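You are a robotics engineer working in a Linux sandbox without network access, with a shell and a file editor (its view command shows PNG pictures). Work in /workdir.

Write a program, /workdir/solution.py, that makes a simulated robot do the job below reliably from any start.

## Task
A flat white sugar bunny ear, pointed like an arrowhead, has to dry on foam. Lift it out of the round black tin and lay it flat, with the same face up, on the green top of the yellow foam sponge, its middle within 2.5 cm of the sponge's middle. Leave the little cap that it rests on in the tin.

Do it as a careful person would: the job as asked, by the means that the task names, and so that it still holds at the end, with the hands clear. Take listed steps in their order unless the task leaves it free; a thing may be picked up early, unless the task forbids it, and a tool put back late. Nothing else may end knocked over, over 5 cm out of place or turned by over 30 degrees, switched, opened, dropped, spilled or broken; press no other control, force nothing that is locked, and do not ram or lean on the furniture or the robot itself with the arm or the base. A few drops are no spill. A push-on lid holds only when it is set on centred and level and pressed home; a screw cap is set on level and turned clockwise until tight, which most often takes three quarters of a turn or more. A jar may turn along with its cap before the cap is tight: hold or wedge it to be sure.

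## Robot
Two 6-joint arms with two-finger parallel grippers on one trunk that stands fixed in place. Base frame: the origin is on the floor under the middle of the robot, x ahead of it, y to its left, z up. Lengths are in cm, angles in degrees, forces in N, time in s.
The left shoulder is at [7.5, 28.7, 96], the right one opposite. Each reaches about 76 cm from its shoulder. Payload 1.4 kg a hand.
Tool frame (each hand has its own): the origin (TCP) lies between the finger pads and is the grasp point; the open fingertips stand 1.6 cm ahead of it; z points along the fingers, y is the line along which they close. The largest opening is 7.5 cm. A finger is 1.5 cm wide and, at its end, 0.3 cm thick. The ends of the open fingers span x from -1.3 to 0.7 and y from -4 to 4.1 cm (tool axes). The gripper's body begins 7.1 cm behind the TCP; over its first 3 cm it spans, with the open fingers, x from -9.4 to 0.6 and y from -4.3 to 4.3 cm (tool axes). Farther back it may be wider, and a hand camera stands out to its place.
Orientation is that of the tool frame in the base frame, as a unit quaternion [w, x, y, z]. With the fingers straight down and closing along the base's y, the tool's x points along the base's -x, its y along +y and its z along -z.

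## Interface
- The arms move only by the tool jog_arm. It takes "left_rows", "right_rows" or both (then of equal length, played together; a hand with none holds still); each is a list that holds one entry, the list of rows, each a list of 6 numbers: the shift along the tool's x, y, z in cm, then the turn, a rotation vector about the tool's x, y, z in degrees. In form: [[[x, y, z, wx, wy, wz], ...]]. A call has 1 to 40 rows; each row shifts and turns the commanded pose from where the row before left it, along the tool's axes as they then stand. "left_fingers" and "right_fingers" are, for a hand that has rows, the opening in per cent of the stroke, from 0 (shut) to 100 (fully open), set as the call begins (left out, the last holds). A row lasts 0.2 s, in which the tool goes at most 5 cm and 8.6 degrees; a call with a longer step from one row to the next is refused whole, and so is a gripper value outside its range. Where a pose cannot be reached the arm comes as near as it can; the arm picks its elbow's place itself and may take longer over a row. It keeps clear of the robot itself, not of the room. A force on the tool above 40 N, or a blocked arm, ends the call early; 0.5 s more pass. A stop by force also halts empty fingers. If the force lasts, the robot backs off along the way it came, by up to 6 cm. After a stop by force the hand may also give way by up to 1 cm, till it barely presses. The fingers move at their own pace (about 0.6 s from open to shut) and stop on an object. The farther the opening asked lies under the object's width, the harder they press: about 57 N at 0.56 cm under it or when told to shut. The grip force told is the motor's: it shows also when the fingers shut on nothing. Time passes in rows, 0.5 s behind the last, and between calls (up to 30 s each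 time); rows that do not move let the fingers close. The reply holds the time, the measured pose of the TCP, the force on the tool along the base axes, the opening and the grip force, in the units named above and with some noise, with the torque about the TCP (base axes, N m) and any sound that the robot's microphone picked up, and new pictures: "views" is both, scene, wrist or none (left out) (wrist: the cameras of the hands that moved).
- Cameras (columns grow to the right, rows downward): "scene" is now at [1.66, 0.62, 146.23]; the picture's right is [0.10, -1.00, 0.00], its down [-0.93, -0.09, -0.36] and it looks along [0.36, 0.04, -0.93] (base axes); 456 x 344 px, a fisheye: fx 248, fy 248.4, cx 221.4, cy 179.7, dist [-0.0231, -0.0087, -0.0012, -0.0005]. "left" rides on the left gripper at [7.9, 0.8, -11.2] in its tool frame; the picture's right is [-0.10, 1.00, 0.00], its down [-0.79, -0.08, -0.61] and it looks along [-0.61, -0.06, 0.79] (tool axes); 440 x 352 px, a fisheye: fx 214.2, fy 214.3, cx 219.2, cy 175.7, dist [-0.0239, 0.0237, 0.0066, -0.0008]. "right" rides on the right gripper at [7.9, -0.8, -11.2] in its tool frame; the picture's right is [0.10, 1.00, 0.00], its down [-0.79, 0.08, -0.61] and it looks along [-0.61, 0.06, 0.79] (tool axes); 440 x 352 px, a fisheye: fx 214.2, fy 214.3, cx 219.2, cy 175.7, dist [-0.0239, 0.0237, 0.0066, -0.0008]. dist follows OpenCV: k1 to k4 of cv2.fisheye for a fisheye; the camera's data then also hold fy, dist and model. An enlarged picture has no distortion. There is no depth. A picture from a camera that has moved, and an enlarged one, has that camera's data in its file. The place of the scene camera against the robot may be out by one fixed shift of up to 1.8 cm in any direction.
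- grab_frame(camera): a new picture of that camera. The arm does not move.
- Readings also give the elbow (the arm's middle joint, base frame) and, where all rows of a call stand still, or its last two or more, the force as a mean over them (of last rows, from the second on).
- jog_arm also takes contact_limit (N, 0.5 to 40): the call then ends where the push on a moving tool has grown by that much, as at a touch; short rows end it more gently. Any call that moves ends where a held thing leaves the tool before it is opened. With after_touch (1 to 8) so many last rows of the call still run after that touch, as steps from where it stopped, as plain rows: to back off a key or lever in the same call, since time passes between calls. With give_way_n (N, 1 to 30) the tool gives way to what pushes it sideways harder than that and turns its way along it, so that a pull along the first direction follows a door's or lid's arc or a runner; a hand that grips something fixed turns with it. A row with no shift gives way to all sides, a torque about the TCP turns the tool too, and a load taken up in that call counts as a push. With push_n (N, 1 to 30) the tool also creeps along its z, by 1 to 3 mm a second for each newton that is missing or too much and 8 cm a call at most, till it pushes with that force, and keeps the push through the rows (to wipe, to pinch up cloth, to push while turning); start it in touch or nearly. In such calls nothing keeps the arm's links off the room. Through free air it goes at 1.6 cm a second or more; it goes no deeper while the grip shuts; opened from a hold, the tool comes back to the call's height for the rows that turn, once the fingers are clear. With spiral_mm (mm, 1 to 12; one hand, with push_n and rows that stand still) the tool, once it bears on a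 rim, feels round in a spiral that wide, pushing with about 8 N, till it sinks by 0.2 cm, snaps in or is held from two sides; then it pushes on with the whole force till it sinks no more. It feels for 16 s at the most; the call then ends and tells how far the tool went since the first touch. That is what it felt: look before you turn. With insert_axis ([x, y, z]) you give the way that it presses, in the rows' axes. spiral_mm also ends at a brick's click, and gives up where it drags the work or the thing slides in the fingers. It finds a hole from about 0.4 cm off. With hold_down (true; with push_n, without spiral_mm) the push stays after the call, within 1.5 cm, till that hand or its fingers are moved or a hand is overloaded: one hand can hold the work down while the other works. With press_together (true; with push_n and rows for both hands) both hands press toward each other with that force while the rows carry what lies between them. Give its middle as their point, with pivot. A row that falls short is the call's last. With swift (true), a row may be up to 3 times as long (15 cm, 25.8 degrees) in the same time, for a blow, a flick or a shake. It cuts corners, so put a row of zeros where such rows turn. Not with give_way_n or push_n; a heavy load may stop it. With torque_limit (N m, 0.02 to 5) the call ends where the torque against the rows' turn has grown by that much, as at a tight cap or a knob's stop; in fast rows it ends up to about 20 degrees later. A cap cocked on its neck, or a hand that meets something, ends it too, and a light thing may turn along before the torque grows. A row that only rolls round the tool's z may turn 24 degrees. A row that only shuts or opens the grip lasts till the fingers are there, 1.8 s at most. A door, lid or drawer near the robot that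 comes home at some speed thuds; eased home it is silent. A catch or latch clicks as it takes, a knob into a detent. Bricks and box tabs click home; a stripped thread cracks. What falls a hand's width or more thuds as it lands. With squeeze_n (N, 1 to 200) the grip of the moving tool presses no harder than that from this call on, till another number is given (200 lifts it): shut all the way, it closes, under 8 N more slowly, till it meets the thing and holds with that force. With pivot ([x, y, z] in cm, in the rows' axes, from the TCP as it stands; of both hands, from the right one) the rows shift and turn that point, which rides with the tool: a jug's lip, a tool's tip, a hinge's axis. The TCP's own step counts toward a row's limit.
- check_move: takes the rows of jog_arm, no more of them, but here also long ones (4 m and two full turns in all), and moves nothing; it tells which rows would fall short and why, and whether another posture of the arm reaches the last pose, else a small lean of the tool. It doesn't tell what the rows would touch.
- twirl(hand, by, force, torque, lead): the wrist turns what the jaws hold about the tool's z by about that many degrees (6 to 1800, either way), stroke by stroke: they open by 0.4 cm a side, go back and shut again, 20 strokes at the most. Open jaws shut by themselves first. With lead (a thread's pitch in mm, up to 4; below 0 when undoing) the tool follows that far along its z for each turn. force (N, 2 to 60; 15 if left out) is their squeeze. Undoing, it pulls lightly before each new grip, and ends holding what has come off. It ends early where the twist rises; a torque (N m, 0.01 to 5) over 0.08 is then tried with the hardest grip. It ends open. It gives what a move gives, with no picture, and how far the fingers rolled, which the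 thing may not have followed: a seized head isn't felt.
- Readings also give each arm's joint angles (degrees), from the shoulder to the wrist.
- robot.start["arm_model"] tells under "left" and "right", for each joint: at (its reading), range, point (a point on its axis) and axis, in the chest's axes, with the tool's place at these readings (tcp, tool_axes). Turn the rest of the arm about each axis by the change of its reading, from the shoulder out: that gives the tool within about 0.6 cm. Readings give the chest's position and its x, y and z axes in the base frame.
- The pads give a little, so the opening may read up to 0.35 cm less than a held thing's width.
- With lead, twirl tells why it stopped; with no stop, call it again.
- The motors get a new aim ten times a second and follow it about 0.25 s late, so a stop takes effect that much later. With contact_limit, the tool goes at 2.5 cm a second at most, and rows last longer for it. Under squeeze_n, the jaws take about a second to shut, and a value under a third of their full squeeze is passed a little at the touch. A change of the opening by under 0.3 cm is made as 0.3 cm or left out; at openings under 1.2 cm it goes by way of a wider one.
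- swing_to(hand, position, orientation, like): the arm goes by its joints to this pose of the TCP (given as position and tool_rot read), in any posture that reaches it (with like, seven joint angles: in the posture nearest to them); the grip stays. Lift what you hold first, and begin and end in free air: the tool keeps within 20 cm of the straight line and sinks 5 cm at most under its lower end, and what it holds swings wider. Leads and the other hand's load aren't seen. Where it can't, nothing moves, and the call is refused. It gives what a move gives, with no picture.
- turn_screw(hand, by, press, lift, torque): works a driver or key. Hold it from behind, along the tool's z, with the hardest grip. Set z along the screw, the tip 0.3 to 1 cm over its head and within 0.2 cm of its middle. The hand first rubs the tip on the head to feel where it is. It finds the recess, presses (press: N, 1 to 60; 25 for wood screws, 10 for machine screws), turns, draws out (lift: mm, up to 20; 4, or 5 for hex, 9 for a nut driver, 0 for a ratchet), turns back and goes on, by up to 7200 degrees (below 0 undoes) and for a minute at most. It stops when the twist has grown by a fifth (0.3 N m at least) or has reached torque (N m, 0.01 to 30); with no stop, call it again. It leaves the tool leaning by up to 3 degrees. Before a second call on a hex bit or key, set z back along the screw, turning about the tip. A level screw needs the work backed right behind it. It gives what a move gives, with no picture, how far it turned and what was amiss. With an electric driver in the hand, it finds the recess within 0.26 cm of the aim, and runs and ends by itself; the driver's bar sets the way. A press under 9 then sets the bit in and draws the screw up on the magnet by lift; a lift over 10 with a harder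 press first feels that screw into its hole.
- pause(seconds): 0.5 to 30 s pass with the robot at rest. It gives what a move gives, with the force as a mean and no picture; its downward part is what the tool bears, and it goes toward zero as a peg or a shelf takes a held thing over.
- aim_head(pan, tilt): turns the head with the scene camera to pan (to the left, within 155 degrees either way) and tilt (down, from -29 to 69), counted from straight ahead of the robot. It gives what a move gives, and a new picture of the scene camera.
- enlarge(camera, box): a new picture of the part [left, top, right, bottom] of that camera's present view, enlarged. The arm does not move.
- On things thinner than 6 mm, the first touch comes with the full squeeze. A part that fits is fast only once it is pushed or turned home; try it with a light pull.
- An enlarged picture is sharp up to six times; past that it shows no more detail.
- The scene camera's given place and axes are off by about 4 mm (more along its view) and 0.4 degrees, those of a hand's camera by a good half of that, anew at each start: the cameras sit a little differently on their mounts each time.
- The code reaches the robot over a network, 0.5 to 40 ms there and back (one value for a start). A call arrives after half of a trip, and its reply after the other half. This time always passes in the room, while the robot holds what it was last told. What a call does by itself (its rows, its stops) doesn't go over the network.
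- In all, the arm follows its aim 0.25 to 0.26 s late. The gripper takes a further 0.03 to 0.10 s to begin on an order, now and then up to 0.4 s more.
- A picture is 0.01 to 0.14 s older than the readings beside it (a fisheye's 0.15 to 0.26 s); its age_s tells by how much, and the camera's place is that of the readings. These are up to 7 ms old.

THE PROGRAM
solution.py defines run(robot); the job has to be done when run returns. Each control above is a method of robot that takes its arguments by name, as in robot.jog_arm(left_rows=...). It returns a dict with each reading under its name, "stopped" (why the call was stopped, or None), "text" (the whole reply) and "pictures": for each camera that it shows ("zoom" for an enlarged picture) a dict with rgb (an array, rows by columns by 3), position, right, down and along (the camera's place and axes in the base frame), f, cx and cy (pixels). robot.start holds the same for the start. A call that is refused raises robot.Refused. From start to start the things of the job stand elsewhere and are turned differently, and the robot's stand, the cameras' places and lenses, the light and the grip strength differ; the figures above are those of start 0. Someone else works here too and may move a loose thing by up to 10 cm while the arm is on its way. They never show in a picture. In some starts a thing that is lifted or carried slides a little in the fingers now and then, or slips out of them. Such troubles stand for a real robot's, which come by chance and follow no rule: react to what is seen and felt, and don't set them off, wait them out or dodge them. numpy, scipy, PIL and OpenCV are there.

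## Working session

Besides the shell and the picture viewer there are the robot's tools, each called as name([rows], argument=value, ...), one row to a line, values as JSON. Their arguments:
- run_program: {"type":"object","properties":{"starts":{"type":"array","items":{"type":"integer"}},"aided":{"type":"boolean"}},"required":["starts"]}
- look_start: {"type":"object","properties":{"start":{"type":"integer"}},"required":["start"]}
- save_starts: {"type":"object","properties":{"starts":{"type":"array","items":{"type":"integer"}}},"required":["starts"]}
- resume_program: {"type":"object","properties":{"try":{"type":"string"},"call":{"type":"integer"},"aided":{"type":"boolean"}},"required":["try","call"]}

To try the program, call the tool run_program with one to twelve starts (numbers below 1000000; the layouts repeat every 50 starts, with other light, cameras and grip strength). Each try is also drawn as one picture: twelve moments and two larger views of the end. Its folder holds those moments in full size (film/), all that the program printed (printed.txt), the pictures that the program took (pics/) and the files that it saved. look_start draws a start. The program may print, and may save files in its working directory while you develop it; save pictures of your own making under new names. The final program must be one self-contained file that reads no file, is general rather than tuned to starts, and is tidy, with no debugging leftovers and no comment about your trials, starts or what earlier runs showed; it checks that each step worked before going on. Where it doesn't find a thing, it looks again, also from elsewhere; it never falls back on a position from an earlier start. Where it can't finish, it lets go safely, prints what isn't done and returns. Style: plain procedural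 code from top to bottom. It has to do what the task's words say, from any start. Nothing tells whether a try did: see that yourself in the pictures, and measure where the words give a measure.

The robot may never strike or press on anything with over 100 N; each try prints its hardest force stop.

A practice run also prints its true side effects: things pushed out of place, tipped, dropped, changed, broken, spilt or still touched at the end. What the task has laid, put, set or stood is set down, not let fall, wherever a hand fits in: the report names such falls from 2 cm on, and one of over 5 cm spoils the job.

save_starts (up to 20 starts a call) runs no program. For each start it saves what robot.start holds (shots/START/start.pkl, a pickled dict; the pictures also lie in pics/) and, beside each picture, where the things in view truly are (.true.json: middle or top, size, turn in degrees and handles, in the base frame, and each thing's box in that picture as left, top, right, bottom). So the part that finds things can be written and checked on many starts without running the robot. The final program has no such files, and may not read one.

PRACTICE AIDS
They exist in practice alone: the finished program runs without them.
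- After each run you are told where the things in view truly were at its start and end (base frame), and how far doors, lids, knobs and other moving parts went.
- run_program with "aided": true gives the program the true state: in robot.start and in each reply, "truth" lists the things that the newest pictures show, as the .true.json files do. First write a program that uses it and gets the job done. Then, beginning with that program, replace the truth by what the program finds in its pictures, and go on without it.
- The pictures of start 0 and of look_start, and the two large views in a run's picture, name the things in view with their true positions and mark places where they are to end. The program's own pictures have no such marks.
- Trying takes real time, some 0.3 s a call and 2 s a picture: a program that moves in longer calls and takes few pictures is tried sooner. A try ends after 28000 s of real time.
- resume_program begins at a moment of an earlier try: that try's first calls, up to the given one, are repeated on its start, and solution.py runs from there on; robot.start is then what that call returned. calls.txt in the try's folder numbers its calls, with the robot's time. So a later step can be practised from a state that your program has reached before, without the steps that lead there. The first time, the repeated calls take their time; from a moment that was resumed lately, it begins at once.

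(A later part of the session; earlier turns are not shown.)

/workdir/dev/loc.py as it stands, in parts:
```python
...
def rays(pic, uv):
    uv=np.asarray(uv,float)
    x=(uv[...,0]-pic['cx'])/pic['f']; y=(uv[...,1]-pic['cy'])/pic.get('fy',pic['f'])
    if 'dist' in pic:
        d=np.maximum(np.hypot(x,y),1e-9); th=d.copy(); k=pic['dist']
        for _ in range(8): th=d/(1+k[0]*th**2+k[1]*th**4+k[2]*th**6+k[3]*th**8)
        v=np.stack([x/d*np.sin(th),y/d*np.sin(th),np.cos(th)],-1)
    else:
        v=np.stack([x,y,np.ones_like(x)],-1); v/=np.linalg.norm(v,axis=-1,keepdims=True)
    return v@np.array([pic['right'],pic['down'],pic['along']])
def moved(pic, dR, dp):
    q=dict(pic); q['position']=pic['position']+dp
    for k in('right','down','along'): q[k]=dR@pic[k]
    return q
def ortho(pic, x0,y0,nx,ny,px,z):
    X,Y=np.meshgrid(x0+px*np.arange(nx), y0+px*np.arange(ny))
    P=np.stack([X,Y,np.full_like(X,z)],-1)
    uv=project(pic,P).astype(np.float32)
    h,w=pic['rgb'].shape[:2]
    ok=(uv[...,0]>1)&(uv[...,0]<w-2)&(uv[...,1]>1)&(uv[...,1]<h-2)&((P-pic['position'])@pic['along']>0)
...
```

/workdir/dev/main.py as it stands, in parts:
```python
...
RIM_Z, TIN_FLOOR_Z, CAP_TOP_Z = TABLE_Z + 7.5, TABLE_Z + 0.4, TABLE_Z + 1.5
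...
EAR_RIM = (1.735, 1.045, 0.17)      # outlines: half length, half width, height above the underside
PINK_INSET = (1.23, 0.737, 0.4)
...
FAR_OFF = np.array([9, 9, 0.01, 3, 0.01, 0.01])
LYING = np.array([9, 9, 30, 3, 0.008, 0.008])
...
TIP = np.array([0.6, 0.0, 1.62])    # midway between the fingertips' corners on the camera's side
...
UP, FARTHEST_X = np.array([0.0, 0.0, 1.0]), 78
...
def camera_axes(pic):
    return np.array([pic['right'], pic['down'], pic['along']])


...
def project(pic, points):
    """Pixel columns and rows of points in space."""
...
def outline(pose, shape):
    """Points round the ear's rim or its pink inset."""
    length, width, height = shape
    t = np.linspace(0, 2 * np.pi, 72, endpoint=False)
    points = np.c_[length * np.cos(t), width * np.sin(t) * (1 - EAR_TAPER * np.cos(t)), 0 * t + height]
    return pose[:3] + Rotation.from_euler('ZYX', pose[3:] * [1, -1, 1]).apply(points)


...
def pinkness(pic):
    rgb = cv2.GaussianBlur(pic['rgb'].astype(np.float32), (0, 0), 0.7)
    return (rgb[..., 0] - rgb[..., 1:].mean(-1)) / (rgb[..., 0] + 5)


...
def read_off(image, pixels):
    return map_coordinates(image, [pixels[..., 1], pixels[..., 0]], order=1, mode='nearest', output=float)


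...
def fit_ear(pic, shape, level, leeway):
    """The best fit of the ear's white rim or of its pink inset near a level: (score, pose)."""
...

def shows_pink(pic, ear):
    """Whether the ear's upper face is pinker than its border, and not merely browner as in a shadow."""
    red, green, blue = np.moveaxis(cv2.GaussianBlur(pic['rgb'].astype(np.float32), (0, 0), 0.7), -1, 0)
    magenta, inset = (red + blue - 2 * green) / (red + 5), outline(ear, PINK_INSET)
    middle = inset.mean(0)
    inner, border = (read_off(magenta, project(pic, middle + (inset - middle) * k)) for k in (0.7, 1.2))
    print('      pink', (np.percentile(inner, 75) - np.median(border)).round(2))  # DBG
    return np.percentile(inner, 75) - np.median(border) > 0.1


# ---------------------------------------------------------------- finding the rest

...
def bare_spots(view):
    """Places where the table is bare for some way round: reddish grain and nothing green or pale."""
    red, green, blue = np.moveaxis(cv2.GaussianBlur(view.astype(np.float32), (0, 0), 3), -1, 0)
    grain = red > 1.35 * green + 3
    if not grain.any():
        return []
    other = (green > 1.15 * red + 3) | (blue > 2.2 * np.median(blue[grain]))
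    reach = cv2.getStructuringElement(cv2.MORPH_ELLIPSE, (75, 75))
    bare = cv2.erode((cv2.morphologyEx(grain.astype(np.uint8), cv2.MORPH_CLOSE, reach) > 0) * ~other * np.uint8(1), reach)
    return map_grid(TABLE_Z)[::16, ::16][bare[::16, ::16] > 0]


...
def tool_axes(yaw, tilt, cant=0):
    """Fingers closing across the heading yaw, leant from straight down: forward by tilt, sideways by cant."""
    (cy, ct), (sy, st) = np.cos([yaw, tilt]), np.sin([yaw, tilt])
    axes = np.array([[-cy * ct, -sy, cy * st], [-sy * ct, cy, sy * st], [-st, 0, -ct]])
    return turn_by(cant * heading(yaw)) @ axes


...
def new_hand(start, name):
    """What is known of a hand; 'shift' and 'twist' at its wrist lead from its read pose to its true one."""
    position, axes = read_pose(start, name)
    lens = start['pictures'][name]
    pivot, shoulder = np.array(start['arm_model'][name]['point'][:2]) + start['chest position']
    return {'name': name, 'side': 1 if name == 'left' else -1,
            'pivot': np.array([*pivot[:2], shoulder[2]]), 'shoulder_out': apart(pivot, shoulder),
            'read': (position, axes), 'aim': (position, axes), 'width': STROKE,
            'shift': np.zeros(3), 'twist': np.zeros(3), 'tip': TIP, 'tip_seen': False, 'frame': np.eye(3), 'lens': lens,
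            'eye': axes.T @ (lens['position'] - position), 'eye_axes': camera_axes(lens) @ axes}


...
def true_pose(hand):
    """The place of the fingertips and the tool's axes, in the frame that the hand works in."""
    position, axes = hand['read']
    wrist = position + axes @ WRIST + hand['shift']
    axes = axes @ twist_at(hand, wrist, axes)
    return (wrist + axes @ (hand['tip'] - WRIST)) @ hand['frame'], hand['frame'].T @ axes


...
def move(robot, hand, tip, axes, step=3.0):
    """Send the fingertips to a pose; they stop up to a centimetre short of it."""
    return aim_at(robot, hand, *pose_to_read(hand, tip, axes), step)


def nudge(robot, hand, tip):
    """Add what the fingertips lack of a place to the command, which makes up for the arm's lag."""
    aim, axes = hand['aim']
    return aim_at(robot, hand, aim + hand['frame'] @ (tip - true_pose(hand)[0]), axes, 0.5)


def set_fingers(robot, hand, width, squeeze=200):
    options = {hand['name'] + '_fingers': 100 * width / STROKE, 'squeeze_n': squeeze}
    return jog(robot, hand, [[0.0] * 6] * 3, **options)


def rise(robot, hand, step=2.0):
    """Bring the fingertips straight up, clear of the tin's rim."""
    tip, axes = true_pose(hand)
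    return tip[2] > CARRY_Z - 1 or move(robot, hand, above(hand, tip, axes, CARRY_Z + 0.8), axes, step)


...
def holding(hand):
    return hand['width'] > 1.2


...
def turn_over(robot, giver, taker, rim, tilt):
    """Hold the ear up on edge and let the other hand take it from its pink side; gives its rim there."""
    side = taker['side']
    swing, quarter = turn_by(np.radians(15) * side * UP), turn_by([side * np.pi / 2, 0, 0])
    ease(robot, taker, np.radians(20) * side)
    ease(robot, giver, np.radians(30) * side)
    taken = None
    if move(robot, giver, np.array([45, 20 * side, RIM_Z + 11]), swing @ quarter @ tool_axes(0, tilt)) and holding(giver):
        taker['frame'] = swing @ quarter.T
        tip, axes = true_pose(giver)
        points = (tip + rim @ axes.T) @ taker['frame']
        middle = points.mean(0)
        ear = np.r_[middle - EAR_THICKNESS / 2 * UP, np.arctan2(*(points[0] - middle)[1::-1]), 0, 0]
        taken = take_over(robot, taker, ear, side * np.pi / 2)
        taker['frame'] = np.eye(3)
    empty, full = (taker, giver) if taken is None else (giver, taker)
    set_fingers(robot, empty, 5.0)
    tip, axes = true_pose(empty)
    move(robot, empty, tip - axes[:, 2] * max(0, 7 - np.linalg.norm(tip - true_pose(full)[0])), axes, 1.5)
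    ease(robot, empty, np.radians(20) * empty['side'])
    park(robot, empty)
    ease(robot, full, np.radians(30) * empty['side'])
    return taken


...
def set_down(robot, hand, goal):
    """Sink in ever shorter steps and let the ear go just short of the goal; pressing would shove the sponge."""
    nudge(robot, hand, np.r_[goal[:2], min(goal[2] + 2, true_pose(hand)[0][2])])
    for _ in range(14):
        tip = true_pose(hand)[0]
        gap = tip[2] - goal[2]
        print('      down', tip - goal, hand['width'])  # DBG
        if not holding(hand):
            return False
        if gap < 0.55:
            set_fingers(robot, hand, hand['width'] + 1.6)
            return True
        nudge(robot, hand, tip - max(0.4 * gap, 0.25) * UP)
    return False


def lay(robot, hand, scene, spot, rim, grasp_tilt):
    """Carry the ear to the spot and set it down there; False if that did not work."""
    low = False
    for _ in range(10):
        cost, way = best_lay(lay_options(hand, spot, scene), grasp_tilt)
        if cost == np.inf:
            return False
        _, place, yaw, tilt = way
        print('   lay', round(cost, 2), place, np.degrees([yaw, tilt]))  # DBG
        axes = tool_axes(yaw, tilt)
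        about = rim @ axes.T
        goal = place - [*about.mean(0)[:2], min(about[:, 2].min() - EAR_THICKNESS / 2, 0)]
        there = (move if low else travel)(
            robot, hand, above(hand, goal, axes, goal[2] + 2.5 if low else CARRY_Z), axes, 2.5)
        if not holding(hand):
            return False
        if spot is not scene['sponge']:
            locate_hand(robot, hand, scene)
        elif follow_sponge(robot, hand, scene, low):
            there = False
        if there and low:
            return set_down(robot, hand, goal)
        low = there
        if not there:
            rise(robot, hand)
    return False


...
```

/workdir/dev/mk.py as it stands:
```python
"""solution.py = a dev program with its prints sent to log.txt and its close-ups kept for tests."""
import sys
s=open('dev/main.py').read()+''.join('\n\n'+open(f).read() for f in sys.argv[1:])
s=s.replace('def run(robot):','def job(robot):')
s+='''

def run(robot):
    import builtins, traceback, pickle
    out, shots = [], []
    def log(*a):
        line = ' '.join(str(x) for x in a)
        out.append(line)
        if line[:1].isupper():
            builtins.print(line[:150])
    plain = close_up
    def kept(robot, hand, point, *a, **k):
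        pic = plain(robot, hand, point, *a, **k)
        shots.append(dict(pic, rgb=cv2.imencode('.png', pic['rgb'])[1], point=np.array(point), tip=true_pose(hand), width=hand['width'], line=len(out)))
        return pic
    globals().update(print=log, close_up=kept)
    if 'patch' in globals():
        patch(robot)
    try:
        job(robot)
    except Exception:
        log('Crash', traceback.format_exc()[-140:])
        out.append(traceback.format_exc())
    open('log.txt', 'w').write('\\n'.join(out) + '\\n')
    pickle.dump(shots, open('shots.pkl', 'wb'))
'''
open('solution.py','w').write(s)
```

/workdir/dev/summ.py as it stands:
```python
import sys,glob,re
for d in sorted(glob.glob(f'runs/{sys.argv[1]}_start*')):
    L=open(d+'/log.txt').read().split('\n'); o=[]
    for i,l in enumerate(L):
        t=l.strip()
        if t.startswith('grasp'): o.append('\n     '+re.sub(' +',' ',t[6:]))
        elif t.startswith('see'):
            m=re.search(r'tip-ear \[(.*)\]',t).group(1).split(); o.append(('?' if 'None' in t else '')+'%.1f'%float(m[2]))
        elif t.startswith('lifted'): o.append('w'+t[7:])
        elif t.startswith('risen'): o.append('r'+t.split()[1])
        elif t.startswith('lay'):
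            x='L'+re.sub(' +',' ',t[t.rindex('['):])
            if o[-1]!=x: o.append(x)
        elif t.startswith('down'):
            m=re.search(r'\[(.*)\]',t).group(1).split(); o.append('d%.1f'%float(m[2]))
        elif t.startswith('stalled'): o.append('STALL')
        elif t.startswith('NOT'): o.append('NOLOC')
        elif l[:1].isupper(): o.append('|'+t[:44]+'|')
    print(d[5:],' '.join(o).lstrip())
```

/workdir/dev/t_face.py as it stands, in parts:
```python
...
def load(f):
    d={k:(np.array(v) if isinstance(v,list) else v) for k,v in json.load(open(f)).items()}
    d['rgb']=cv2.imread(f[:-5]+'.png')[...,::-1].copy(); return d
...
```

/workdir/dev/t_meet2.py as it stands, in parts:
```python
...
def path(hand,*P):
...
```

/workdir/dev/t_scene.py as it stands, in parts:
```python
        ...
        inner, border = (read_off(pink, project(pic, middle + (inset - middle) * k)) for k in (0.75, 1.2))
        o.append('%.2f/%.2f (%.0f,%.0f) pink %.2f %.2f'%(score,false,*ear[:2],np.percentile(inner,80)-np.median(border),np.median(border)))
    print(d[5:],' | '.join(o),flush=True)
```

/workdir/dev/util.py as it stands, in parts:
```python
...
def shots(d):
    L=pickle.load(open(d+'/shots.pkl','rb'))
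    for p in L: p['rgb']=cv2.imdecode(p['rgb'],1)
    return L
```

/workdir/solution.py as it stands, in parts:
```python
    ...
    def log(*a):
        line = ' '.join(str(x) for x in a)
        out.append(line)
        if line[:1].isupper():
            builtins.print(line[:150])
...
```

run_program(starts=[604,605,606,612,620,626,600,601,603,615,628,622])

```text
start 604: the program ran to its end; ended at 70 s after 53 calls; force stops 0; side effects: none; picture: runs/055_start604/film.png
truly, at the start (base frame, cm): sugar bunny ear middle [56.0, -16.9, 77.7], turned 0.0 degrees; sponge middle [58.5, 0.0, 77.6]; cake tin middle [56.0, -16.9, 79.7], turned -90.0 degrees
truly, at the end (base frame, cm): sugar bunny ear middle [58.7, 0.1, 79.4], turned -75.0 degrees; sponge middle [58.5, -0.1, 77.6]
truly, parts that move: golden syrup bottle flip lid turns from 0 (shut) to 150 (open) degrees: -0 at the start, -0 to -0 on the way, -0 at the end
Done: the ear lies pink face up on the sponge, 0.6 cm from its middle.

start 605: the program ran to its end; ended at 190 s after 137 calls; force stops 0; side effects: none; picture: runs/055_start605/film.png
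truly, at the start (base frame, cm): sugar bunny ear middle [55.5, -12.0, 77.7], turned 0.0 degrees; sponge middle [50.3, 22.9, 77.6]; cake tin middle [55.5, -12.0, 79.7], turned -90.0 degrees
truly, at the end (base frame, cm): sugar bunny ear middle [49.8, 22.8, 79.4], turned -11.0 degrees; sponge middle [50.2, 22.9, 77.6]
truly, parts that move: golden syrup bottle flip lid turns from 0 (shut) to 150 (open) degrees: -0 at the start, -0 to -0 on the way, -0 at the end
The pink face does not show on the other side.
Done: the ear lies pink face up on the sponge, 0.2 cm from its middle.

start 606: the program ran to its end; ended at 69 s after 50 calls; force stops 0; side effects: none; picture: runs/055_start606/film.png
truly, at the start (base frame, cm): sugar bunny ear middle [56.0, -14.0, 77.7], turned 0.0 degrees; sponge middle [57.0, 14.3, 77.6]; cake tin middle [56.0, -14.0, 79.7], turned -90.0 degrees
truly, at the end (base frame, cm): sugar bunny ear middle [57.0, 14.3, 79.4], turned -46.0 degrees; sponge middle [56.9, 14.2, 77.6]
truly, parts that move: golden syrup bottle flip lid turns from 0 (shut) to 150 (open) degrees: -0 at the start, -0 to -0 on the way, -0 at the end
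Done: the ear lies pink face up on the sponge, 0.5 cm from its middle.

start 612: the program ran to its end; ended at 69 s after 51 calls; force stops 0; side effects: none; picture: runs/055_start612/film.png
truly, at the start (base frame, cm): sugar bunny ear middle [50.4, -12.0, 77.7], turned 0.0 degrees; sponge middle [51.9, 22.1, 77.6]; cake tin middle [50.4, -12.0, 79.7], turned -90.0 degrees; lid middle [50.4, -12.0, 76.9], turned -90.0 degrees
truly, at the end (base frame, cm): sugar bunny ear middle [51.6, 22.0, 79.4], turned -40.0 degrees; sponge middle [51.7, 21.8, 77.6]
truly, parts that move: golden syrup bottle flip lid turns from 0 (shut) to 150 (open) degrees: -0 at the start, -0 to -0 on the way, -0 at the end
Done: the ear lies pink face up on the sponge, 0.2 cm from its middle.

start 620: the program ran to its end; ended at 69 s after 51 calls; force stops 0; side effects: none; picture: runs/055_start620/film.png
truly, at the start (base frame, cm): sugar bunny ear middle [56.0, -17.3, 77.7], turned 0.0 degrees; sponge middle [54.7, 14.7, 77.6]
truly, at the end (base frame, cm): sugar bunny ear middle [54.5, 14.8, 79.4], turned -44.0 degrees; sponge middle [54.6, 14.6, 77.6]
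truly, parts that move: golden syrup bottle flip lid turns from 0 (shut) to 150 (open) degrees: -0 at the start, -0 to -0 on the way, -0 at the end
Done: the ear lies pink face up on the sponge, 0.2 cm from its middle.

start 626: the program ran to its end; ended at 64 s after 49 calls; force stops 0; side effects: none; picture: runs/055_start626/film.png
truly, at the start (base frame, cm): sugar bunny ear middle [56.0, -8.8, 77.7], turned 0.0 degrees; sponge middle [60.7, 9.9, 77.6]; cake tin middle [56.0, -8.8, 79.7], turned -90.0 degrees
truly, at the end (base frame, cm): sugar bunny ear middle [60.0, 9.7, 79.4], turned -61.0 degrees; sponge middle [60.7, 9.9, 77.6]
truly, parts that move: golden syrup bottle flip lid turns from 0 (shut) to 150 (open) degrees: -0 at the start, -0 to -0 on the way, -0 at the end
Done: the ear lies pink face up on the sponge, 0.3 cm from its middle.

start 600: the program ran to its end; ended at 67 s after 49 calls; force stops 0; side effects: none; picture: runs/055_start600/film.png
truly, at the start (base frame, cm): sugar bunny ear middle [51.0, -15.0, 77.7], turned 0.0 degrees; sponge middle [48.7, 18.1, 77.6]; cake tin middle [51.0, -15.0, 79.7], turned -90.0 degrees; lid middle [51.0, -15.0, 76.9], turned -90.0 degrees
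truly, at the end (base frame, cm): sugar bunny ear middle [48.4, 18.0, 79.4], turned -40.0 degrees; sponge middle [48.7, 18.1, 77.6]; cake tin middle [51.0, -15.0, 79.7], turned -90.0 degrees; lid middle [50.5, -15.0, 76.9], turned -91.0 degrees
truly, parts that move: golden syrup bottle flip lid turns from 0 (shut) to 150 (open) degrees: -0 at the start, -0 to -0 on the way, -0 at the end
Done: the ear lies pink face up on the sponge, 0.1 cm from its middle.

start 601: the program ran to its end; ended at 69 s after 51 calls; force stops 0; side effects: none; picture: runs/055_start601/film.png
truly, at the start (base frame, cm): sugar bunny ear middle [46.0, -14.2, 77.7], turned 0.0 degrees; sponge middle [47.8, 19.2, 77.6]; cake tin middle [46.0, -14.2, 79.7], turned -90.0 degrees; lid middle [46.0, -14.2, 76.9], turned -90.0 degrees; tub lid middle [66.5, 9.3, 76.4], turned -90.0 degrees
truly, at the end (base frame, cm): sugar bunny ear middle [47.8, 19.1, 79.4], turned -39.0 degrees; sponge middle [47.8, 19.2, 77.6]; cake tin middle [46.0, -14.2, 79.7], turned -90.0 degrees; lid middle [45.5, -14.3, 76.9], turned -93.0 degrees
truly, parts that move: golden syrup bottle flip lid turns from 0 (shut) to 150 (open) degrees: -0 at the start, -0 to -0 on the way, -0 at the end
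Done: the ear lies pink face up on the sponge, 0.2 cm from its middle.

start 603: the program ran to its end; ended at 66 s after 50 calls; force stops 0; side effects: none; picture: runs/055_start603/film.png
truly, at the start (base frame, cm): sugar bunny ear middle [51.0, -16.9, 77.7], turned 0.0 degrees; sponge middle [51.3, 2.6, 77.6]; cake tin middle [51.0, -16.9, 79.7], turned -90.0 degrees
truly, at the end (base frame, cm): sugar bunny ear middle [51.2, 2.8, 79.4], turned -53.0 degrees; sponge middle [51.3, 2.6, 77.6]; cake tin middle [51.0, -16.9, 79.7], turned -90.0 degrees
truly, parts that move: golden syrup bottle flip lid turns from 0 (shut) to 150 (open) degrees: -0 at the start, -0 to -0 on the way, -0 at the end
Done: the ear lies pink face up on the sponge, 0.2 cm from its middle.

start 615: the program ran to its end; ended at 148 s after 109 calls; force stops 0; side effects: none; picture: runs/055_start615/film.png
truly, at the start (base frame, cm): sugar bunny ear middle [51.0, -23.6, 77.7], turned 0.0 degrees; sponge middle [55.3, 2.7, 77.6]; cake tin middle [51.0, -23.6, 79.7], turned -90.0 degrees; lid middle [51.0, -23.6, 76.9], turned -90.0 degrees; ramekin middle [67.5, -21.1, 78.3], turned -90.0 degrees
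truly, at the end (base frame, cm): sugar bunny ear middle [55.2, 2.6, 79.4], turned -28.0 degrees; sponge middle [55.2, 2.8, 77.6]; cake tin middle [51.0, -23.6, 79.7], turned -90.0 degrees; lid middle [50.5, -23.6, 76.9], turned -91.0 degrees
truly, parts that move: golden syrup bottle flip lid turns from 0 (shut) to 150 (open) degrees: -0 at the start, -0 to -0 on the way, -0 at the end
Done: the ear lies pink face up on the sponge, 0.3 cm from its middle.

start 628: the program ran to its end; ended at 76 s after 53 calls; force stops 0; side effects: none; picture: runs/055_start628/film.png
truly, at the start (base frame, cm): sugar bunny ear middle [51.0, -23.5, 77.7], turned 0.0 degrees; sponge middle [57.1, 5.5, 77.6]; cake tin middle [51.0, -23.5, 79.7], turned -90.0 degrees; lid middle [51.0, -23.5, 76.9], turned -90.0 degrees; ramekin middle [67.5, -21.0, 78.3], turned -90.0 degrees
truly, at the end (base frame, cm): sugar bunny ear middle [57.3, 5.6, 79.4], turned -59.0 degrees; sponge middle [57.0, 5.4, 77.6]; cake tin middle [51.0, -23.5, 79.7], turned -90.0 degrees; lid middle [50.4, -23.5, 76.9], turned -91.0 degrees
truly, parts that move: golden syrup bottle flip lid turns from 0 (shut) to 150 (open) degrees: -0 at the start, -0 to -0 on the way, -0 at the end
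Done: the ear lies pink face up on the sponge, 0.5 cm from its middle.

start 622: the program ran to its end; ended at 66 s after 50 calls; force stops 0; side effects: none; picture: runs/055_start622/film.png
truly, at the start (base frame, cm): sugar bunny ear middle [51.0, -14.1, 77.7], turned 0.0 degrees; sponge middle [48.9, 14.8, 77.6]; cake tin middle [51.0, -14.1, 79.7], turned -90.0 degrees; lid middle [51.0, -14.1, 76.9], turned -90.0 degrees
truly, at the end (base frame, cm): sugar bunny ear middle [48.8, 14.9, 79.4], turned -44.0 degrees; sponge middle [48.9, 14.8, 77.6]
truly, parts that move: golden syrup bottle flip lid turns from 0 (shut) to 150 (open) degrees: -0 at the start, -0 to -0 on the way, -0 at the end
Done: the ear lies pink face up on the sponge, 0.2 cm from its middle.
```

```bash
cd /workdir; python dev/summ.py 055 | cut -c1-300; grep -v "tin score\|cap area\|located" runs/055_start605/log.txt | cut -c1-150 | sed -n 14,100p
```

```text
055_start600 right 2.15 [90. 22.5 0. ] slack 7.5 0.8 -0.1 -0.6 -1.0 w3.43 r3.43 L[47.88 41. ] d1.9 d1.5 d0.5 |Done: the ear lies pink face up on the spong|
055_start601 right 2.38 [90. 22.5 0. ] slack 9.4 0.9 -0.2 -0.6 -0.7 w3.4 r3.4 L[48.98 44. ] d1.6 d1.6 d0.9 d0.6 d0.2 |Done: the ear lies pink face up on the spong|
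055_start603 right 1.25 [90. 20. 0.] slack 7.2 0.8 -0.0 -0.7 -0.8 w3.41 r3.41 L[37.29 29. ] d2.0 d1.3 d0.7 d0.5 |Done: the ear lies pink face up on the spong|
055_start604 right 2.98 [90. 25. 0.] slack 2.3 0.6 -0.0 -0.3 -0.7 ?-1.1 w3.39 r3.39 L[14.75 35. ] L[29.75 32. ] d2.1 d1.6 d1.1 d0.6 d0.2 |Done: the ear lies pink face up on the spong|
055_start605 right 5.29 [90. 25. -5.] slack 3.3 0.7 0.1 -0.1 -0.2 -0.2 -0.1 -0.3 -0.8 -0.8 w3.39 r3.39 L[50.84 56. ] L[50.84 53. ] d2.4 d1.6 d1.3 d0.5 
     left 0.23 [ 0. 12.5 0. ] slack 9.0 
     left 0.23 [ 0. 12.5 0. ] slack 9.2 1.4 0.5 0.0 -0.0 w2.07 r2.07 ?7.5 |The pink face does not show on the other sid| L[-9.13 14. ] d2.1 d1.3 d0.6 d0.3 
     left 0.21 [ 0. 12.5 0. ] slack 9.9 |Done: the ear lies pink face up on the spong|
055_start606 right 4.25 [90. 25. -5.] slack 3.9 1.0 0.0 -0.7 -0.8 w3.38 r3.38 L[41.43 50. ] d2.2 d1.7 d1.1 d0.4 |Done: the ear lies pink face up on the spong|
055_start612 right 3.36 [90. 22.5 0. ] slack 8.6 0.9 -0.1 -0.6 -0.6 w3.39 r3.39 L[48.98 50. ] d2.2 d1.5 d0.8 d0.7 d0.1 |Done: the ear lies pink face up on the spong|
055_start615 right 1.33 [90. 20. 0.] slack 8.3 0.8 0.5 -0.1 -0.6 -0.8 w3.4 r3.4 L[34.12 29. ] d2.2 d1.6 d1.1 d0.6 d0.2 
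     left 3.88 [ 0. 30. 0.] slack 2.7 
     left 3.81 [ 0. 27.5 0. ] slack 1.9 1.0 0.7 0.2 -0.1 -0.0 w2.04 r2.04 L[-28.99 35. ] d2.2 d1.3 d0.6 d0.4 |Done: the ear lies pink face up on the spong|
055_start620 right 2.98 [90. 25. -5.] slack 6.4 0.9 -0.0 -0.5 -0.8 w3.39 r3.39 L[42.96 41. ] L[42.96 44. ] d2.3 d1.6 d0.8 d0.7 d0.4 |Done: the ear lies pink face up on the spong|
055_start622 right 2.37 [90. 25. 0.] slack 5.5 1.0 -0.1 -0.7 -0.9 w3.4 r3.4 L[45.92 38. ] d1.9 d1.7 d1.0 d0.5 |Done: the ear lies pink face up on the spong|
055_start626 right 7.21 [ 90. 25. -10.] slack 3.1 1.0 0.1 -0.5 -0.6 w3.35 r3.35 L[22.14 56. ] d1.7 d1.1 d0.5 |Done: the ear lies pink face up on the spong|
055_start628 right 1.63 [90. 22.5 0. ] slack 10.0 0.8 0.3 -0.1 -0.6 -0.8 w3.38 r3.38 L[34.97 35. ] d1.8 d1.7 d0.8 d0.7 d0.5 |Done: the ear lies pink face up on the spong|
      pink 0.11
      see [ 54.86 -11.94  77.58   6.26   0.01   0.01] 1.0 w 4.79 tip-ear [ 0.35 -0.1   0.72]
      see [ 54.89 -12.02  77.56   6.27   0.     0.01] 1.0 w 4.79 tip-ear [ 0.01 -0.24  0.13]
      see [ 54.9  -12.08  77.57   6.26   0.01   0.01] 1.0 w 4.79 tip-ear [-0.1  -0.29 -0.06]
      see [ 54.89 -12.06  77.6    6.27   0.01   0.01] 1.0 w 4.79 tip-ear [-0.14 -0.38 -0.16]
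      see [ 54.9  -12.05  77.59   6.25   0.01   0.01] 1.0 w 4.79 tip-ear [-0.12 -0.42 -0.16]
      see [ 54.9  -12.04  77.55   6.26   0.01   0.01] 1.0 w 4.79 tip-ear [ 0.08 -0.63 -0.14]
      see [ 54.88 -12.04  77.58   6.26   0.01   0.01] 1.0 w 4.79 tip-ear [ 0.26 -0.56 -0.34]
      see [ 54.83 -11.95  77.55   6.26   0.01   0.01] 1.0 w 4.79 tip-ear [ 0.06 -0.63 -0.8 ]
      see [ 54.75 -11.96  77.54   6.26   0.01   0.01] 1.0 w 3.39 tip-ear [ 0.08 -0.62 -0.84]
   lifted 3.39
   risen 3.39 [ 53.65 -13.01  85.95]
   lay 6.28 [49.25 23.09 79.2 ] [50.84 56.  ]
      sponge [49.24 22.73 79.2   1.65] w 3.39
   lay 6.16 [49.25 23.09 79.2 ] [50.84 53.  ]
      sponge None w 3.39
      down [0.37 0.35 2.39] 3.39
      down [0.23 0.33 1.58] 3.39
      down [0.3  0.49 1.32] 3.39
      down [0.27 0.44 0.54] 3.39
      ear scores [0.58 0.4  0.   0.44 0.94 0.96]
      pink 0.07
   scene tin [ 54.32 -11.6   83.5 ] sponge [49.02 23.09 79.2   1.66] ear [49.5  23.74 79.2   5.66  0.    0.  ] False
   plan [49.02 23.09 79.2   1.66] [0.25  inf]
   approach 89.0 [49.6  23.65 79.01  5.66  0.05 -0.  ] 1.0
      pink 0.03
   grasp left 0.23 [ 0.  12.5  0. ] slack 9.0
   approach 88.0 [49.5  23.73 79.17  5.66  0.05 -0.  ] 1.0
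      pink 0.03
   approach 85.2 [49.51 23.72 79.14  5.66  0.05 -0.  ] 1.0
      pink 0.07
   approach 82.2 [49.47 23.75 79.28  5.66  0.   -0.  ] 1.0
      pink 0.1
   plan [49.02 23.09 79.2   1.66] [0.23  inf]
      tips left 0 68 [0.44 0.04 1.88]
   approach 89.0 [49.6  23.63 78.98  5.66  0.04 -0.  ] 1.0
      pink 0.06
   grasp left 0.23 [ 0.  12.5  0. ] slack 9.2
   approach 88.0 [49.62 23.72 78.99  5.66 -0.    0.  ] 1.0
      pink 0.07
   approach 85.2 [49.44 23.78 79.35  5.66  0.05 -0.  ] 1.0
      pink 0.03
   approach 82.2 [49.54 23.84 79.14  5.66  0.01 -0.  ] 1.0
      pink 0.05
      see [49.45 23.6  79.26  5.66  0.01  0.  ] 1.0 w 3.5 tip-ear [-0.74  0.67  1.35]
      see [49.44 23.63 79.28  5.66  0.01 -0.  ] 1.0 w 3.5 tip-ear [-0.78  0.66  0.54]
      see [49.43 23.6  79.32  5.66  0.01  0.  ] 1.0 w 3.5 tip-ear [-0.74  0.62  0.01]
      see [49.54 23.66 79.22  5.63  0.03 -0.  ] 1.0 w 2.1 tip-ear [-0.79  0.59 -0.01]
   lifted 2.07
   risen 2.07 [48.29 24.32 86.17]
      see None 0 w 4.7 tip-ear [-0.06  0.53  7.54]
The pink face does not show on the other side.
   lay 0.12 [49.02 23.09 79.2 ] [-9.13 14.  ]
      sponge [49.04 23.17 79.2   1.65] w 2.07
   lay 0.12 [49.02 23.09 79.2 ] [-9.13 14.  ]
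      sponge [48.96 23.2  79.2   1.65] w 2.07
      down [-0.01 -0.07  2.13] 2.07
      down [ 0.04 -0.07  1.28] 2.07
      down [-0.09 -0.07  0.56] 2.07
      down [-0.05 -0.05  0.28] 2.07
      ear scores [0.57 0.58 0.36 0.47 0.97 0.92]
      pink 0.09
   scene tin [ 54.32 -11.6   83.5 ] sponge [49.01 23.09 79.2   1.65] ear [48.85 23.05 79.2   6.09  0.    0.  ] False
   plan [49.01 23.09 79.2   1.65] [0.21  inf]
   approach 89.0 [48.92 23.04 79.11  6.09  0.03 -0.  ] 1.0
      pink 0.03
   grasp left 0.21 [ 0.  12.5  0. ] slack 9.9
   approach 88.0 [48.84 23.01 79.17  6.09  0.04 -0.  ] 1.0
      pink 0.05
   approach 85.2 [48.84 23.08 79.19  6.09  0.04 -0.  ] 1.0
      pink 0.04
   approach 82.2 [48.87 23.06 79.18  6.09  0.04  0.  ] 1.0
      pink 0.3
Done: the ear lies pink face up on the sponge, 0.2 cm from its middle.
```

```bash
cd /workdir; cat > /tmp/v.py <<'E'
import pickle,cv2,numpy as np,sys
rows=[]
for d in sys.argv[1:]:
    S=pickle.load(open(d+'/shots.pkl','rb')); L=open(d+'/log.txt').read().split('\n')
    T=[]
    for s in S:
        l=L[s['line']].strip()
        if l.startswith('approach'):
            im=cv2.imdecode(s['rgb'],-1)[...,::-1]; im=cv2.resize(im,(150,150),interpolation=cv2.INTER_AREA).copy()
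            cv2.putText(im,L[s['line']+1].strip()[:10],(2,12),0,0.4,(255,255,0),1); T.append(im)
    while len(T)%8: T.append(np.zeros_like(T[0]))
    rows+=[np.hstack(T[i:i+8]) for i in range(0,len(T),8)]
cv2.imwrite('/tmp/v.png',np.vstack(rows))
E
python /tmp/v.py runs/055_start605 runs/055_start615
```

```text
(no output)
```

View /tmp/v.png

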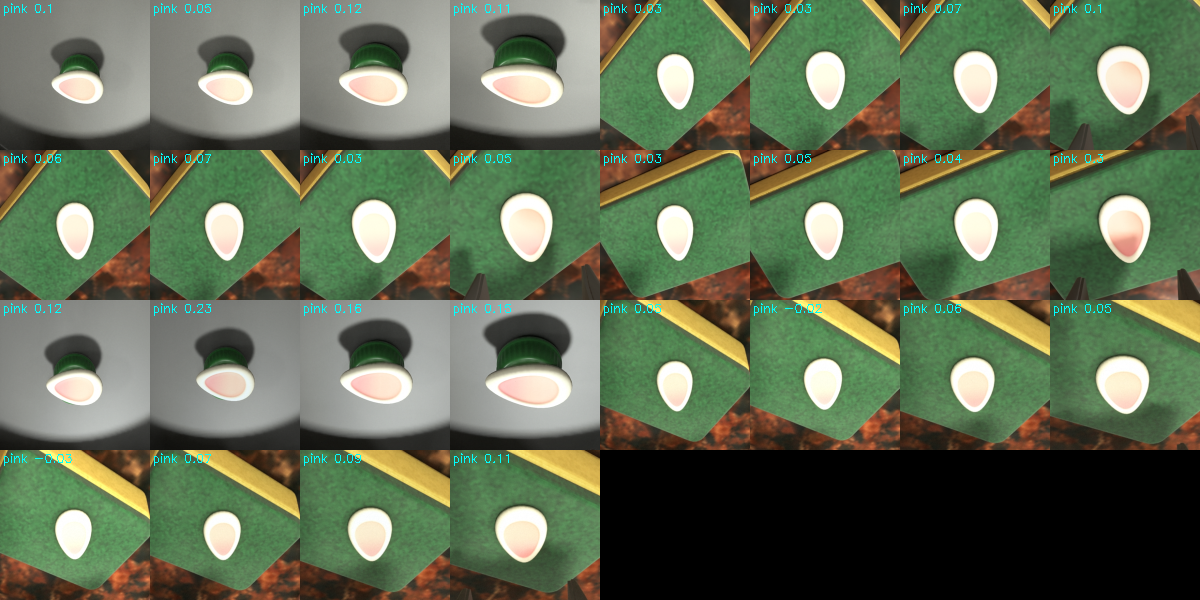

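```bash
cd /workdir; nproc; cat > dev/t_face.py <<'E'
import sys,glob,pickle; sys.path.insert(0,'dev')
import main; from main import *
main.print=lambda *a:None
from multiprocessing import Pool
def one(d):
    try: S=pickle.load(open(d+'/shots.pkl','rb')); L=open(d+'/log.txt').read().split('\n')
    except Exception: return []
    out=[]; grp=0; last=-99
    for i,s in enumerate(S):
        if s['line']>=len(L) or not L[s['line']].strip().startswith('approach'): continue
        z=float(L[s['line']].split()[1])
        if z==89.0: grp+=1
        if grp==1 and int(d[5:8])<50: continue
        pic=dict(s,rgb=cv2.imdecode(s['rgb'],-1))
        a=fit_ear(pic,PINK_INSET,s['point'][2],LYING); b=fit_ear(pic,EAR_RIM,s['point'][2],LYING)
        out.append(dict(run=d,grp=grp,z=z,pic=s,inset=a,rim=b))
    return out
if __name__=='__main__':
    ds=[d for d in sorted(glob.glob('runs/*_start*')) if int(d[5:8])>=22]
    R=sum(Pool(4).map(one,ds,1),[])
    pickle.dump(R,open('/tmp/face.pkl','wb')); print(len(ds),len(R))
E
time OMP_NUM_THREADS=1 python dev/t_face.py
```

```text
2
195 761
real	0m51.628s
user	1m40.125s
sys	0m1.030s
```

```bash
cd /workdir; cat > dev/t_face2.py <<'E'
import sys,pickle; sys.path.insert(0,'dev')
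import main; from main import *
main.print=lambda *a:None
R=pickle.load(open('/tmp/face.pkl','rb'))
def meas(pic,ear):
    red,green,blue=np.moveaxis(cv2.GaussianBlur(pic['rgb'].astype(np.float32),(0,0),0.7),-1,0)
    inset=outline(ear,PINK_INSET); mid=inset.mean(0); o={}
    for n,im in (('mag',(red+blue-2*green)/(red+5)),('pk',pinkness(pic)),('rg',(red-green)/(red+5))):
        f=lambda k: read_off(im,project(pic,mid+(inset-mid)*k))
        o[n+'75']=np.percentile(f(0.7),75)-np.median(f(1.2))
        o[n+'med']=np.median(f(0.8)-f(1.15))
        o[n+'25']=np.percentile(f(0.8)-f(1.15),25)
    return o
V=[]
for r in R:
    sc,e=r['inset'] if r['inset'][0]>=0.6 else r['rim']
    if sc<0.45 or np.linalg.norm(e[:3]-r['pic']['point'])>2.5: continue
    r['ear']=e; r['full']=dict(r['pic'],rgb=cv2.imdecode(r['pic']['rgb'],-1)); r['m']=meas(r['full'],e); V.append(r)
def tile(r,txt):
    c=project(r['full'],r['ear'][:3]); px=project(r['full'],outline(r['ear'],EAR_RIM)); h=int(np.ptp(px,axis=0).max()*0.65)+2
    im=cv2.getRectSubPix(r['full']['rgb'],(2*h,2*h),tuple(map(float,c)))[...,::-1]
    im=cv2.resize(im,(80,80),interpolation=cv2.INTER_AREA).copy(); cv2.putText(im,txt,(0,9),0,0.33,(255,255,0),1); return im
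def sheet(T,n=16,f='/tmp/v.png'):
    while len(T)%n: T.append(np.zeros_like(T[0]))
    cv2.imwrite(f,np.vstack([np.hstack(T[i:i+n]) for i in range(0,len(T),n)]))
if __name__=='__main__':
    print(len(V)); V.sort(key=lambda r:r['m']['pkmed'])
    print(np.histogram([r['m']['pkmed'] for r in V],np.arange(-0.1,0.3,0.02)))
    W=[r for r in V if 0.0<r['m']['pkmed']<0.085]; print(len(W))
    sheet([tile(r,'%.2f %.2f'%(r['m']['pkmed'],r['inset'][0])) for r in W[-160:]])
E
python dev/t_face2.py
```

```text
670
(array([  0,   0,   0,   0,  92,  73,   1,   5,   4,   3,   6,  15,  14,  14,  51, 203, 121,  58,   9]), array([-0.1 , -0.08, -0.06, -0.04, -0.02,  0.  ,  0.02,  0.04,  0.06,  0.08,  0.1 ,  0.12,  0.14,  0.16,  0.18,  0.2 ,  0.22,  0.24,  0.26,  0.28]))
83
```

View /tmp/v.png

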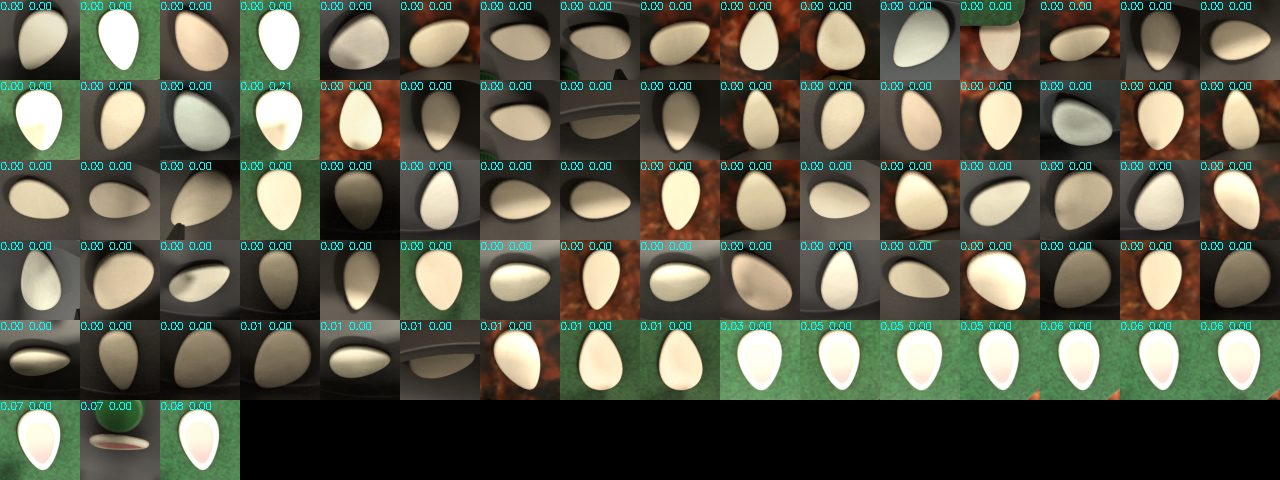

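```bash
cd /workdir; cat > /tmp/t.py <<'E'
import sys; sys.path.insert(0,'dev')
from t_face2 import *
V.sort(key=lambda r:r['m']['pkmed'])
W=[r for r in V if 0.085<=r['m']['pkmed']<0.19]; print(len(W))
sheet([tile(r,'%.2f %.2f'%(r['m']['pkmed'],r['inset'][0])) for r in W])
print([round(r['m']['pkmed'],3) for r in V if 0.005<r['m']['pkmed']<0.07])
E
python /tmp/t.py; ls runs/055_start605/pics | head -20; cat runs/055_start605/pics/$(ls runs/055_start605/pics | grep zoom | grep json | head -1); head -12 runs/055_start605/calls.txt | cut -c1-160
```

```text
65
[np.float64(0.005), np.float64(0.005), np.float64(0.006), np.float64(0.007), np.float64(0.008), np.float64(0.009), np.float64(0.028), np.float64(0.046), np.float64(0.047), np.float64(0.054), np.float64(0.056), np.float64(0.056), np.float64(0.061), np.float64(0.067)]
000_left.json
000_left.png
000_right.json
000_right.png
000_scene.json
000_scene.png
003_scene.json
003_scene.png
004_zoom.json
004_zoom.png
005_zoom.json
005_zoom.png
006_zoom.json
006_zoom.png
007_left.json
007_left.png
008_right.json
008_right.png
012_zoom.json
012_zoom.png
{"position": [3.73, -0.01, 147.99], "right": [-0.0013, -1.0, 0.0], "down": [-0.8184, 0.001, -0.5746], "along": [0.5746, -0.0007, -0.8184], "f": 608.9, "cx": -4.2, "cy": 181.3, "age_s": 0.237}1 2.7 s jog_arm
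2 4.0 s jog_arm
3 5.2 s aim_head
4 5.2 s enlarge
5 5.2 s enlarge
6 5.2 s enlarge
7 8.7 s grab_frame
8 9.2 s grab_frame
9 12.7 s jog_arm
10 14.2 s jog_arm
11 14.2 s enlarge
12 14.2 s enlarge
```

View /tmp/v.png

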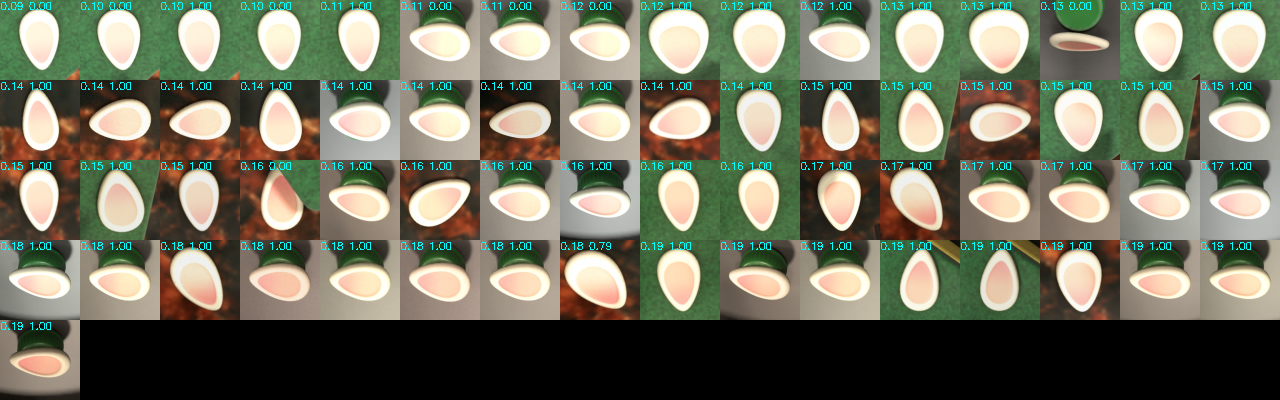

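```bash
cd /workdir; cat > dev/t_face3.py <<'E'
import sys,glob,pickle,json,os; sys.path.insert(0,'dev')
import main; from main import *
main.print=lambda *a:None
from multiprocessing import Pool
def load(f):
    p={k:(np.array(v) if isinstance(v,list) else v) for k,v in json.load(open(f+'.json')).items()}
    p['rgb']=cv2.imread(f+'.png')[...,::-1].copy(); return p
def one(d):
    out=[]
    ns=sorted(int(os.path.basename(f)[:3]) for f in glob.glob(d+'/pics/*_scene.json'))[2:]
    for n in ns:
        fs=[f'{d}/pics/{n+k:03d}_zoom' for k in (1,2,3)]
        if not all(os.path.exists(f+'.json') for f in fs): continue
        pics=[load(f) for f in fs]
        fits=[(*fit_ear(pic,shape,CAP_TOP_Z,FAR_OFF),pic) for shape in (PINK_INSET,EAR_RIM) for pic in pics]
        sc,e,pic=max(fits,key=lambda f:f[0])
        if sc>=0.76: out.append(dict(run=d,n=n,sc=sc,ear=e,full=pic))
    return out
if __name__=='__main__':
    ds=[d for d in sorted(glob.glob('runs/*_start*')) if int(d[5:8])>=30]
    R=sum(Pool(2).map(one,ds,1),[])
    pickle.dump(R,open('/tmp/face3.pkl','wb')); print(len(ds),len(R))
E
time OMP_NUM_THREADS=1 python dev/t_face3.py
cat > /tmp/t.py <<'E'
import sys; sys.path.insert(0,'dev')
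from t_face2 import *
H=pickle.load(open('/tmp/face3.pkl','rb'))
for r in H: r['m']=meas(r['full'],r['ear'])
H.sort(key=lambda r:r['m']['pkmed'])
print(np.histogram([r['m']['pkmed'] for r in H],np.arange(-0.1,0.3,0.02)))
sheet([tile(r,'%.3f %.2f'%(r['m']['pkmed'],r['m']['mag75'])) for r in H[:144]])
E
python /tmp/t.py
```

```text
171 276
(array([ 0,  0,  0,  4, 14, 21,  1, 11, 18, 21, 43, 76, 43, 23,  1,  0,  0,  0,  0]), array([-0.1 , -0.08, -0.06, -0.04, -0.02,  0.  ,  0.02,  0.04,  0.06,  0.08,  0.1 ,  0.12,  0.14,  0.16,  0.18,  0.2 ,  0.22,  0.24,  0.26,  0.28]))
real	8m45.505s
user	17m18.774s
sys	0m2.002s
```

View /tmp/v.png

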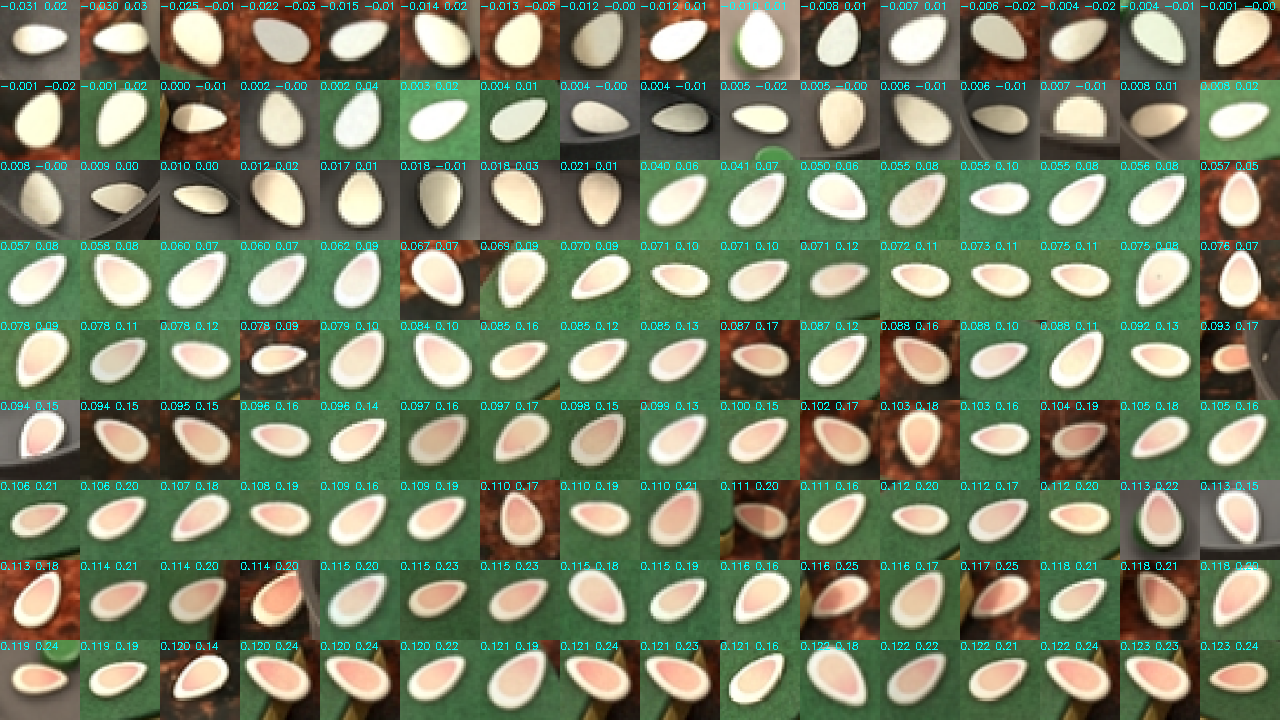

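```bash
cd /workdir; python - <<'E'
s=open('dev/main.py').read()
def rep(a,b):
    global s
    assert s.count(a)==1,(s.count(a),a)
    s=s.replace(a,b)
i=s.index('def shows_pink'); j=s.index('# ---------------------------------------------------------------- finding the rest')
s=s[:i]+'''def shows_pink(pic, ear):
    """Whether the ear's upper face turns pinker along most of the inset's outline, however pale it shows."""
    pink, inset = pinkness(pic), outline(ear, PINK_INSET)
    middle = inset.mean(0)
    inner, border = (read_off(pink, project(pic, middle + (inset - middle) * k)) for k in (0.8, 1.15))
    print('      pink', np.median(inner - border).round(3))  # DBG
    return np.median(inner - border) > 0.035


'''+s[j:]
i=s.index('    for _ in range(14):'); j=s.index('def lay(robot')
s=s[:i]+'''    for _ in range(8):
        tip = true_pose(hand)[0]
        print('      down', tip - goal, hand['width'])  # DBG
        if tip[2] < goal[2] + 0.55 or not holding(hand):
            break
        nudge(robot, hand, tip - max(0.4 * (tip[2] - goal[2]), 0.25) * UP)
    if not holding(hand) or true_pose(hand)[0][2] > goal[2] + 1.5:
        rise(robot, hand)
        return False
    set_fingers(robot, hand, hand['width'] + 1.6)
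    return True


'''+s[j:]
rep('''    bare = cv2.erode((cv2.morphologyEx(grain.astype(np.uint8), cv2.MORPH_CLOSE, reach) > 0) * ~other * np.uint8(1), reach)
''','''    table = cv2.morphologyEx(grain.astype(np.uint8), cv2.MORPH_CLOSE, reach)
    bare = cv2.erode(table * ~other, reach)
''')
rep('''    if move(robot, giver, np.array([45, 20 * side, RIM_Z + 11]), swing @ quarter @ tool_axes(0, tilt)) and holding(giver):
''','''    meeting = np.array([45, 20 * side, RIM_Z + 11])
    if move(robot, giver, meeting, swing @ quarter @ tool_axes(0, tilt)) and holding(giver):
''')
rep('''            'shift': np.zeros(3), 'twist': np.zeros(3), 'tip': TIP, 'tip_seen': False, 'frame': np.eye(3), 'lens': lens,
            'eye': axes.T @ (lens['position'] - position), 'eye_axes': camera_axes(lens) @ axes}
''','''            'shift': np.zeros(3), 'twist': np.zeros(3), 'frame': np.eye(3), 'tip': TIP, 'tip_seen': False,
            'lens': lens, 'eye': axes.T @ (lens['position'] - position), 'eye_axes': camera_axes(lens) @ axes}
''')
open('dev/main.py','w').write(s)
E
grep -v '# DBG' dev/main.py | awk 'length>118 {print NR": "length}'
python - <<'E'
import ast,re
s=''.join(l for l in open('/workdir/dev/main.py') if '# DBG' not in l)
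t=ast.parse(s)
for n in t.body:
    names=[n.name] if isinstance(n,ast.FunctionDef) else [x.id for x in ast.walk(n) if isinstance(x,ast.Name) and isinstance(x.ctx,ast.Store)] if isinstance(n,ast.Assign) else []
    for k in names:
        if len(re.findall(r'\b'+k+r'\b',s))<2: print('unused',k)
    if isinstance(n,ast.FunctionDef):
        st={x.id for x in ast.walk(n) if isinstance(x,ast.Name) and isinstance(x.ctx,ast.Store)}|{a.arg for a in n.args.args}
        ld={x.id for x in ast.walk(n) if isinstance(x,ast.Name) and isinstance(x.ctx,ast.Load)}
        if st-ld-{'_'}: print(n.name,st-ld)
E
python dev/mk.py
```

```text
195: 119
rim_edges {'pic'}
find_cap {'radius'}
unused run
```

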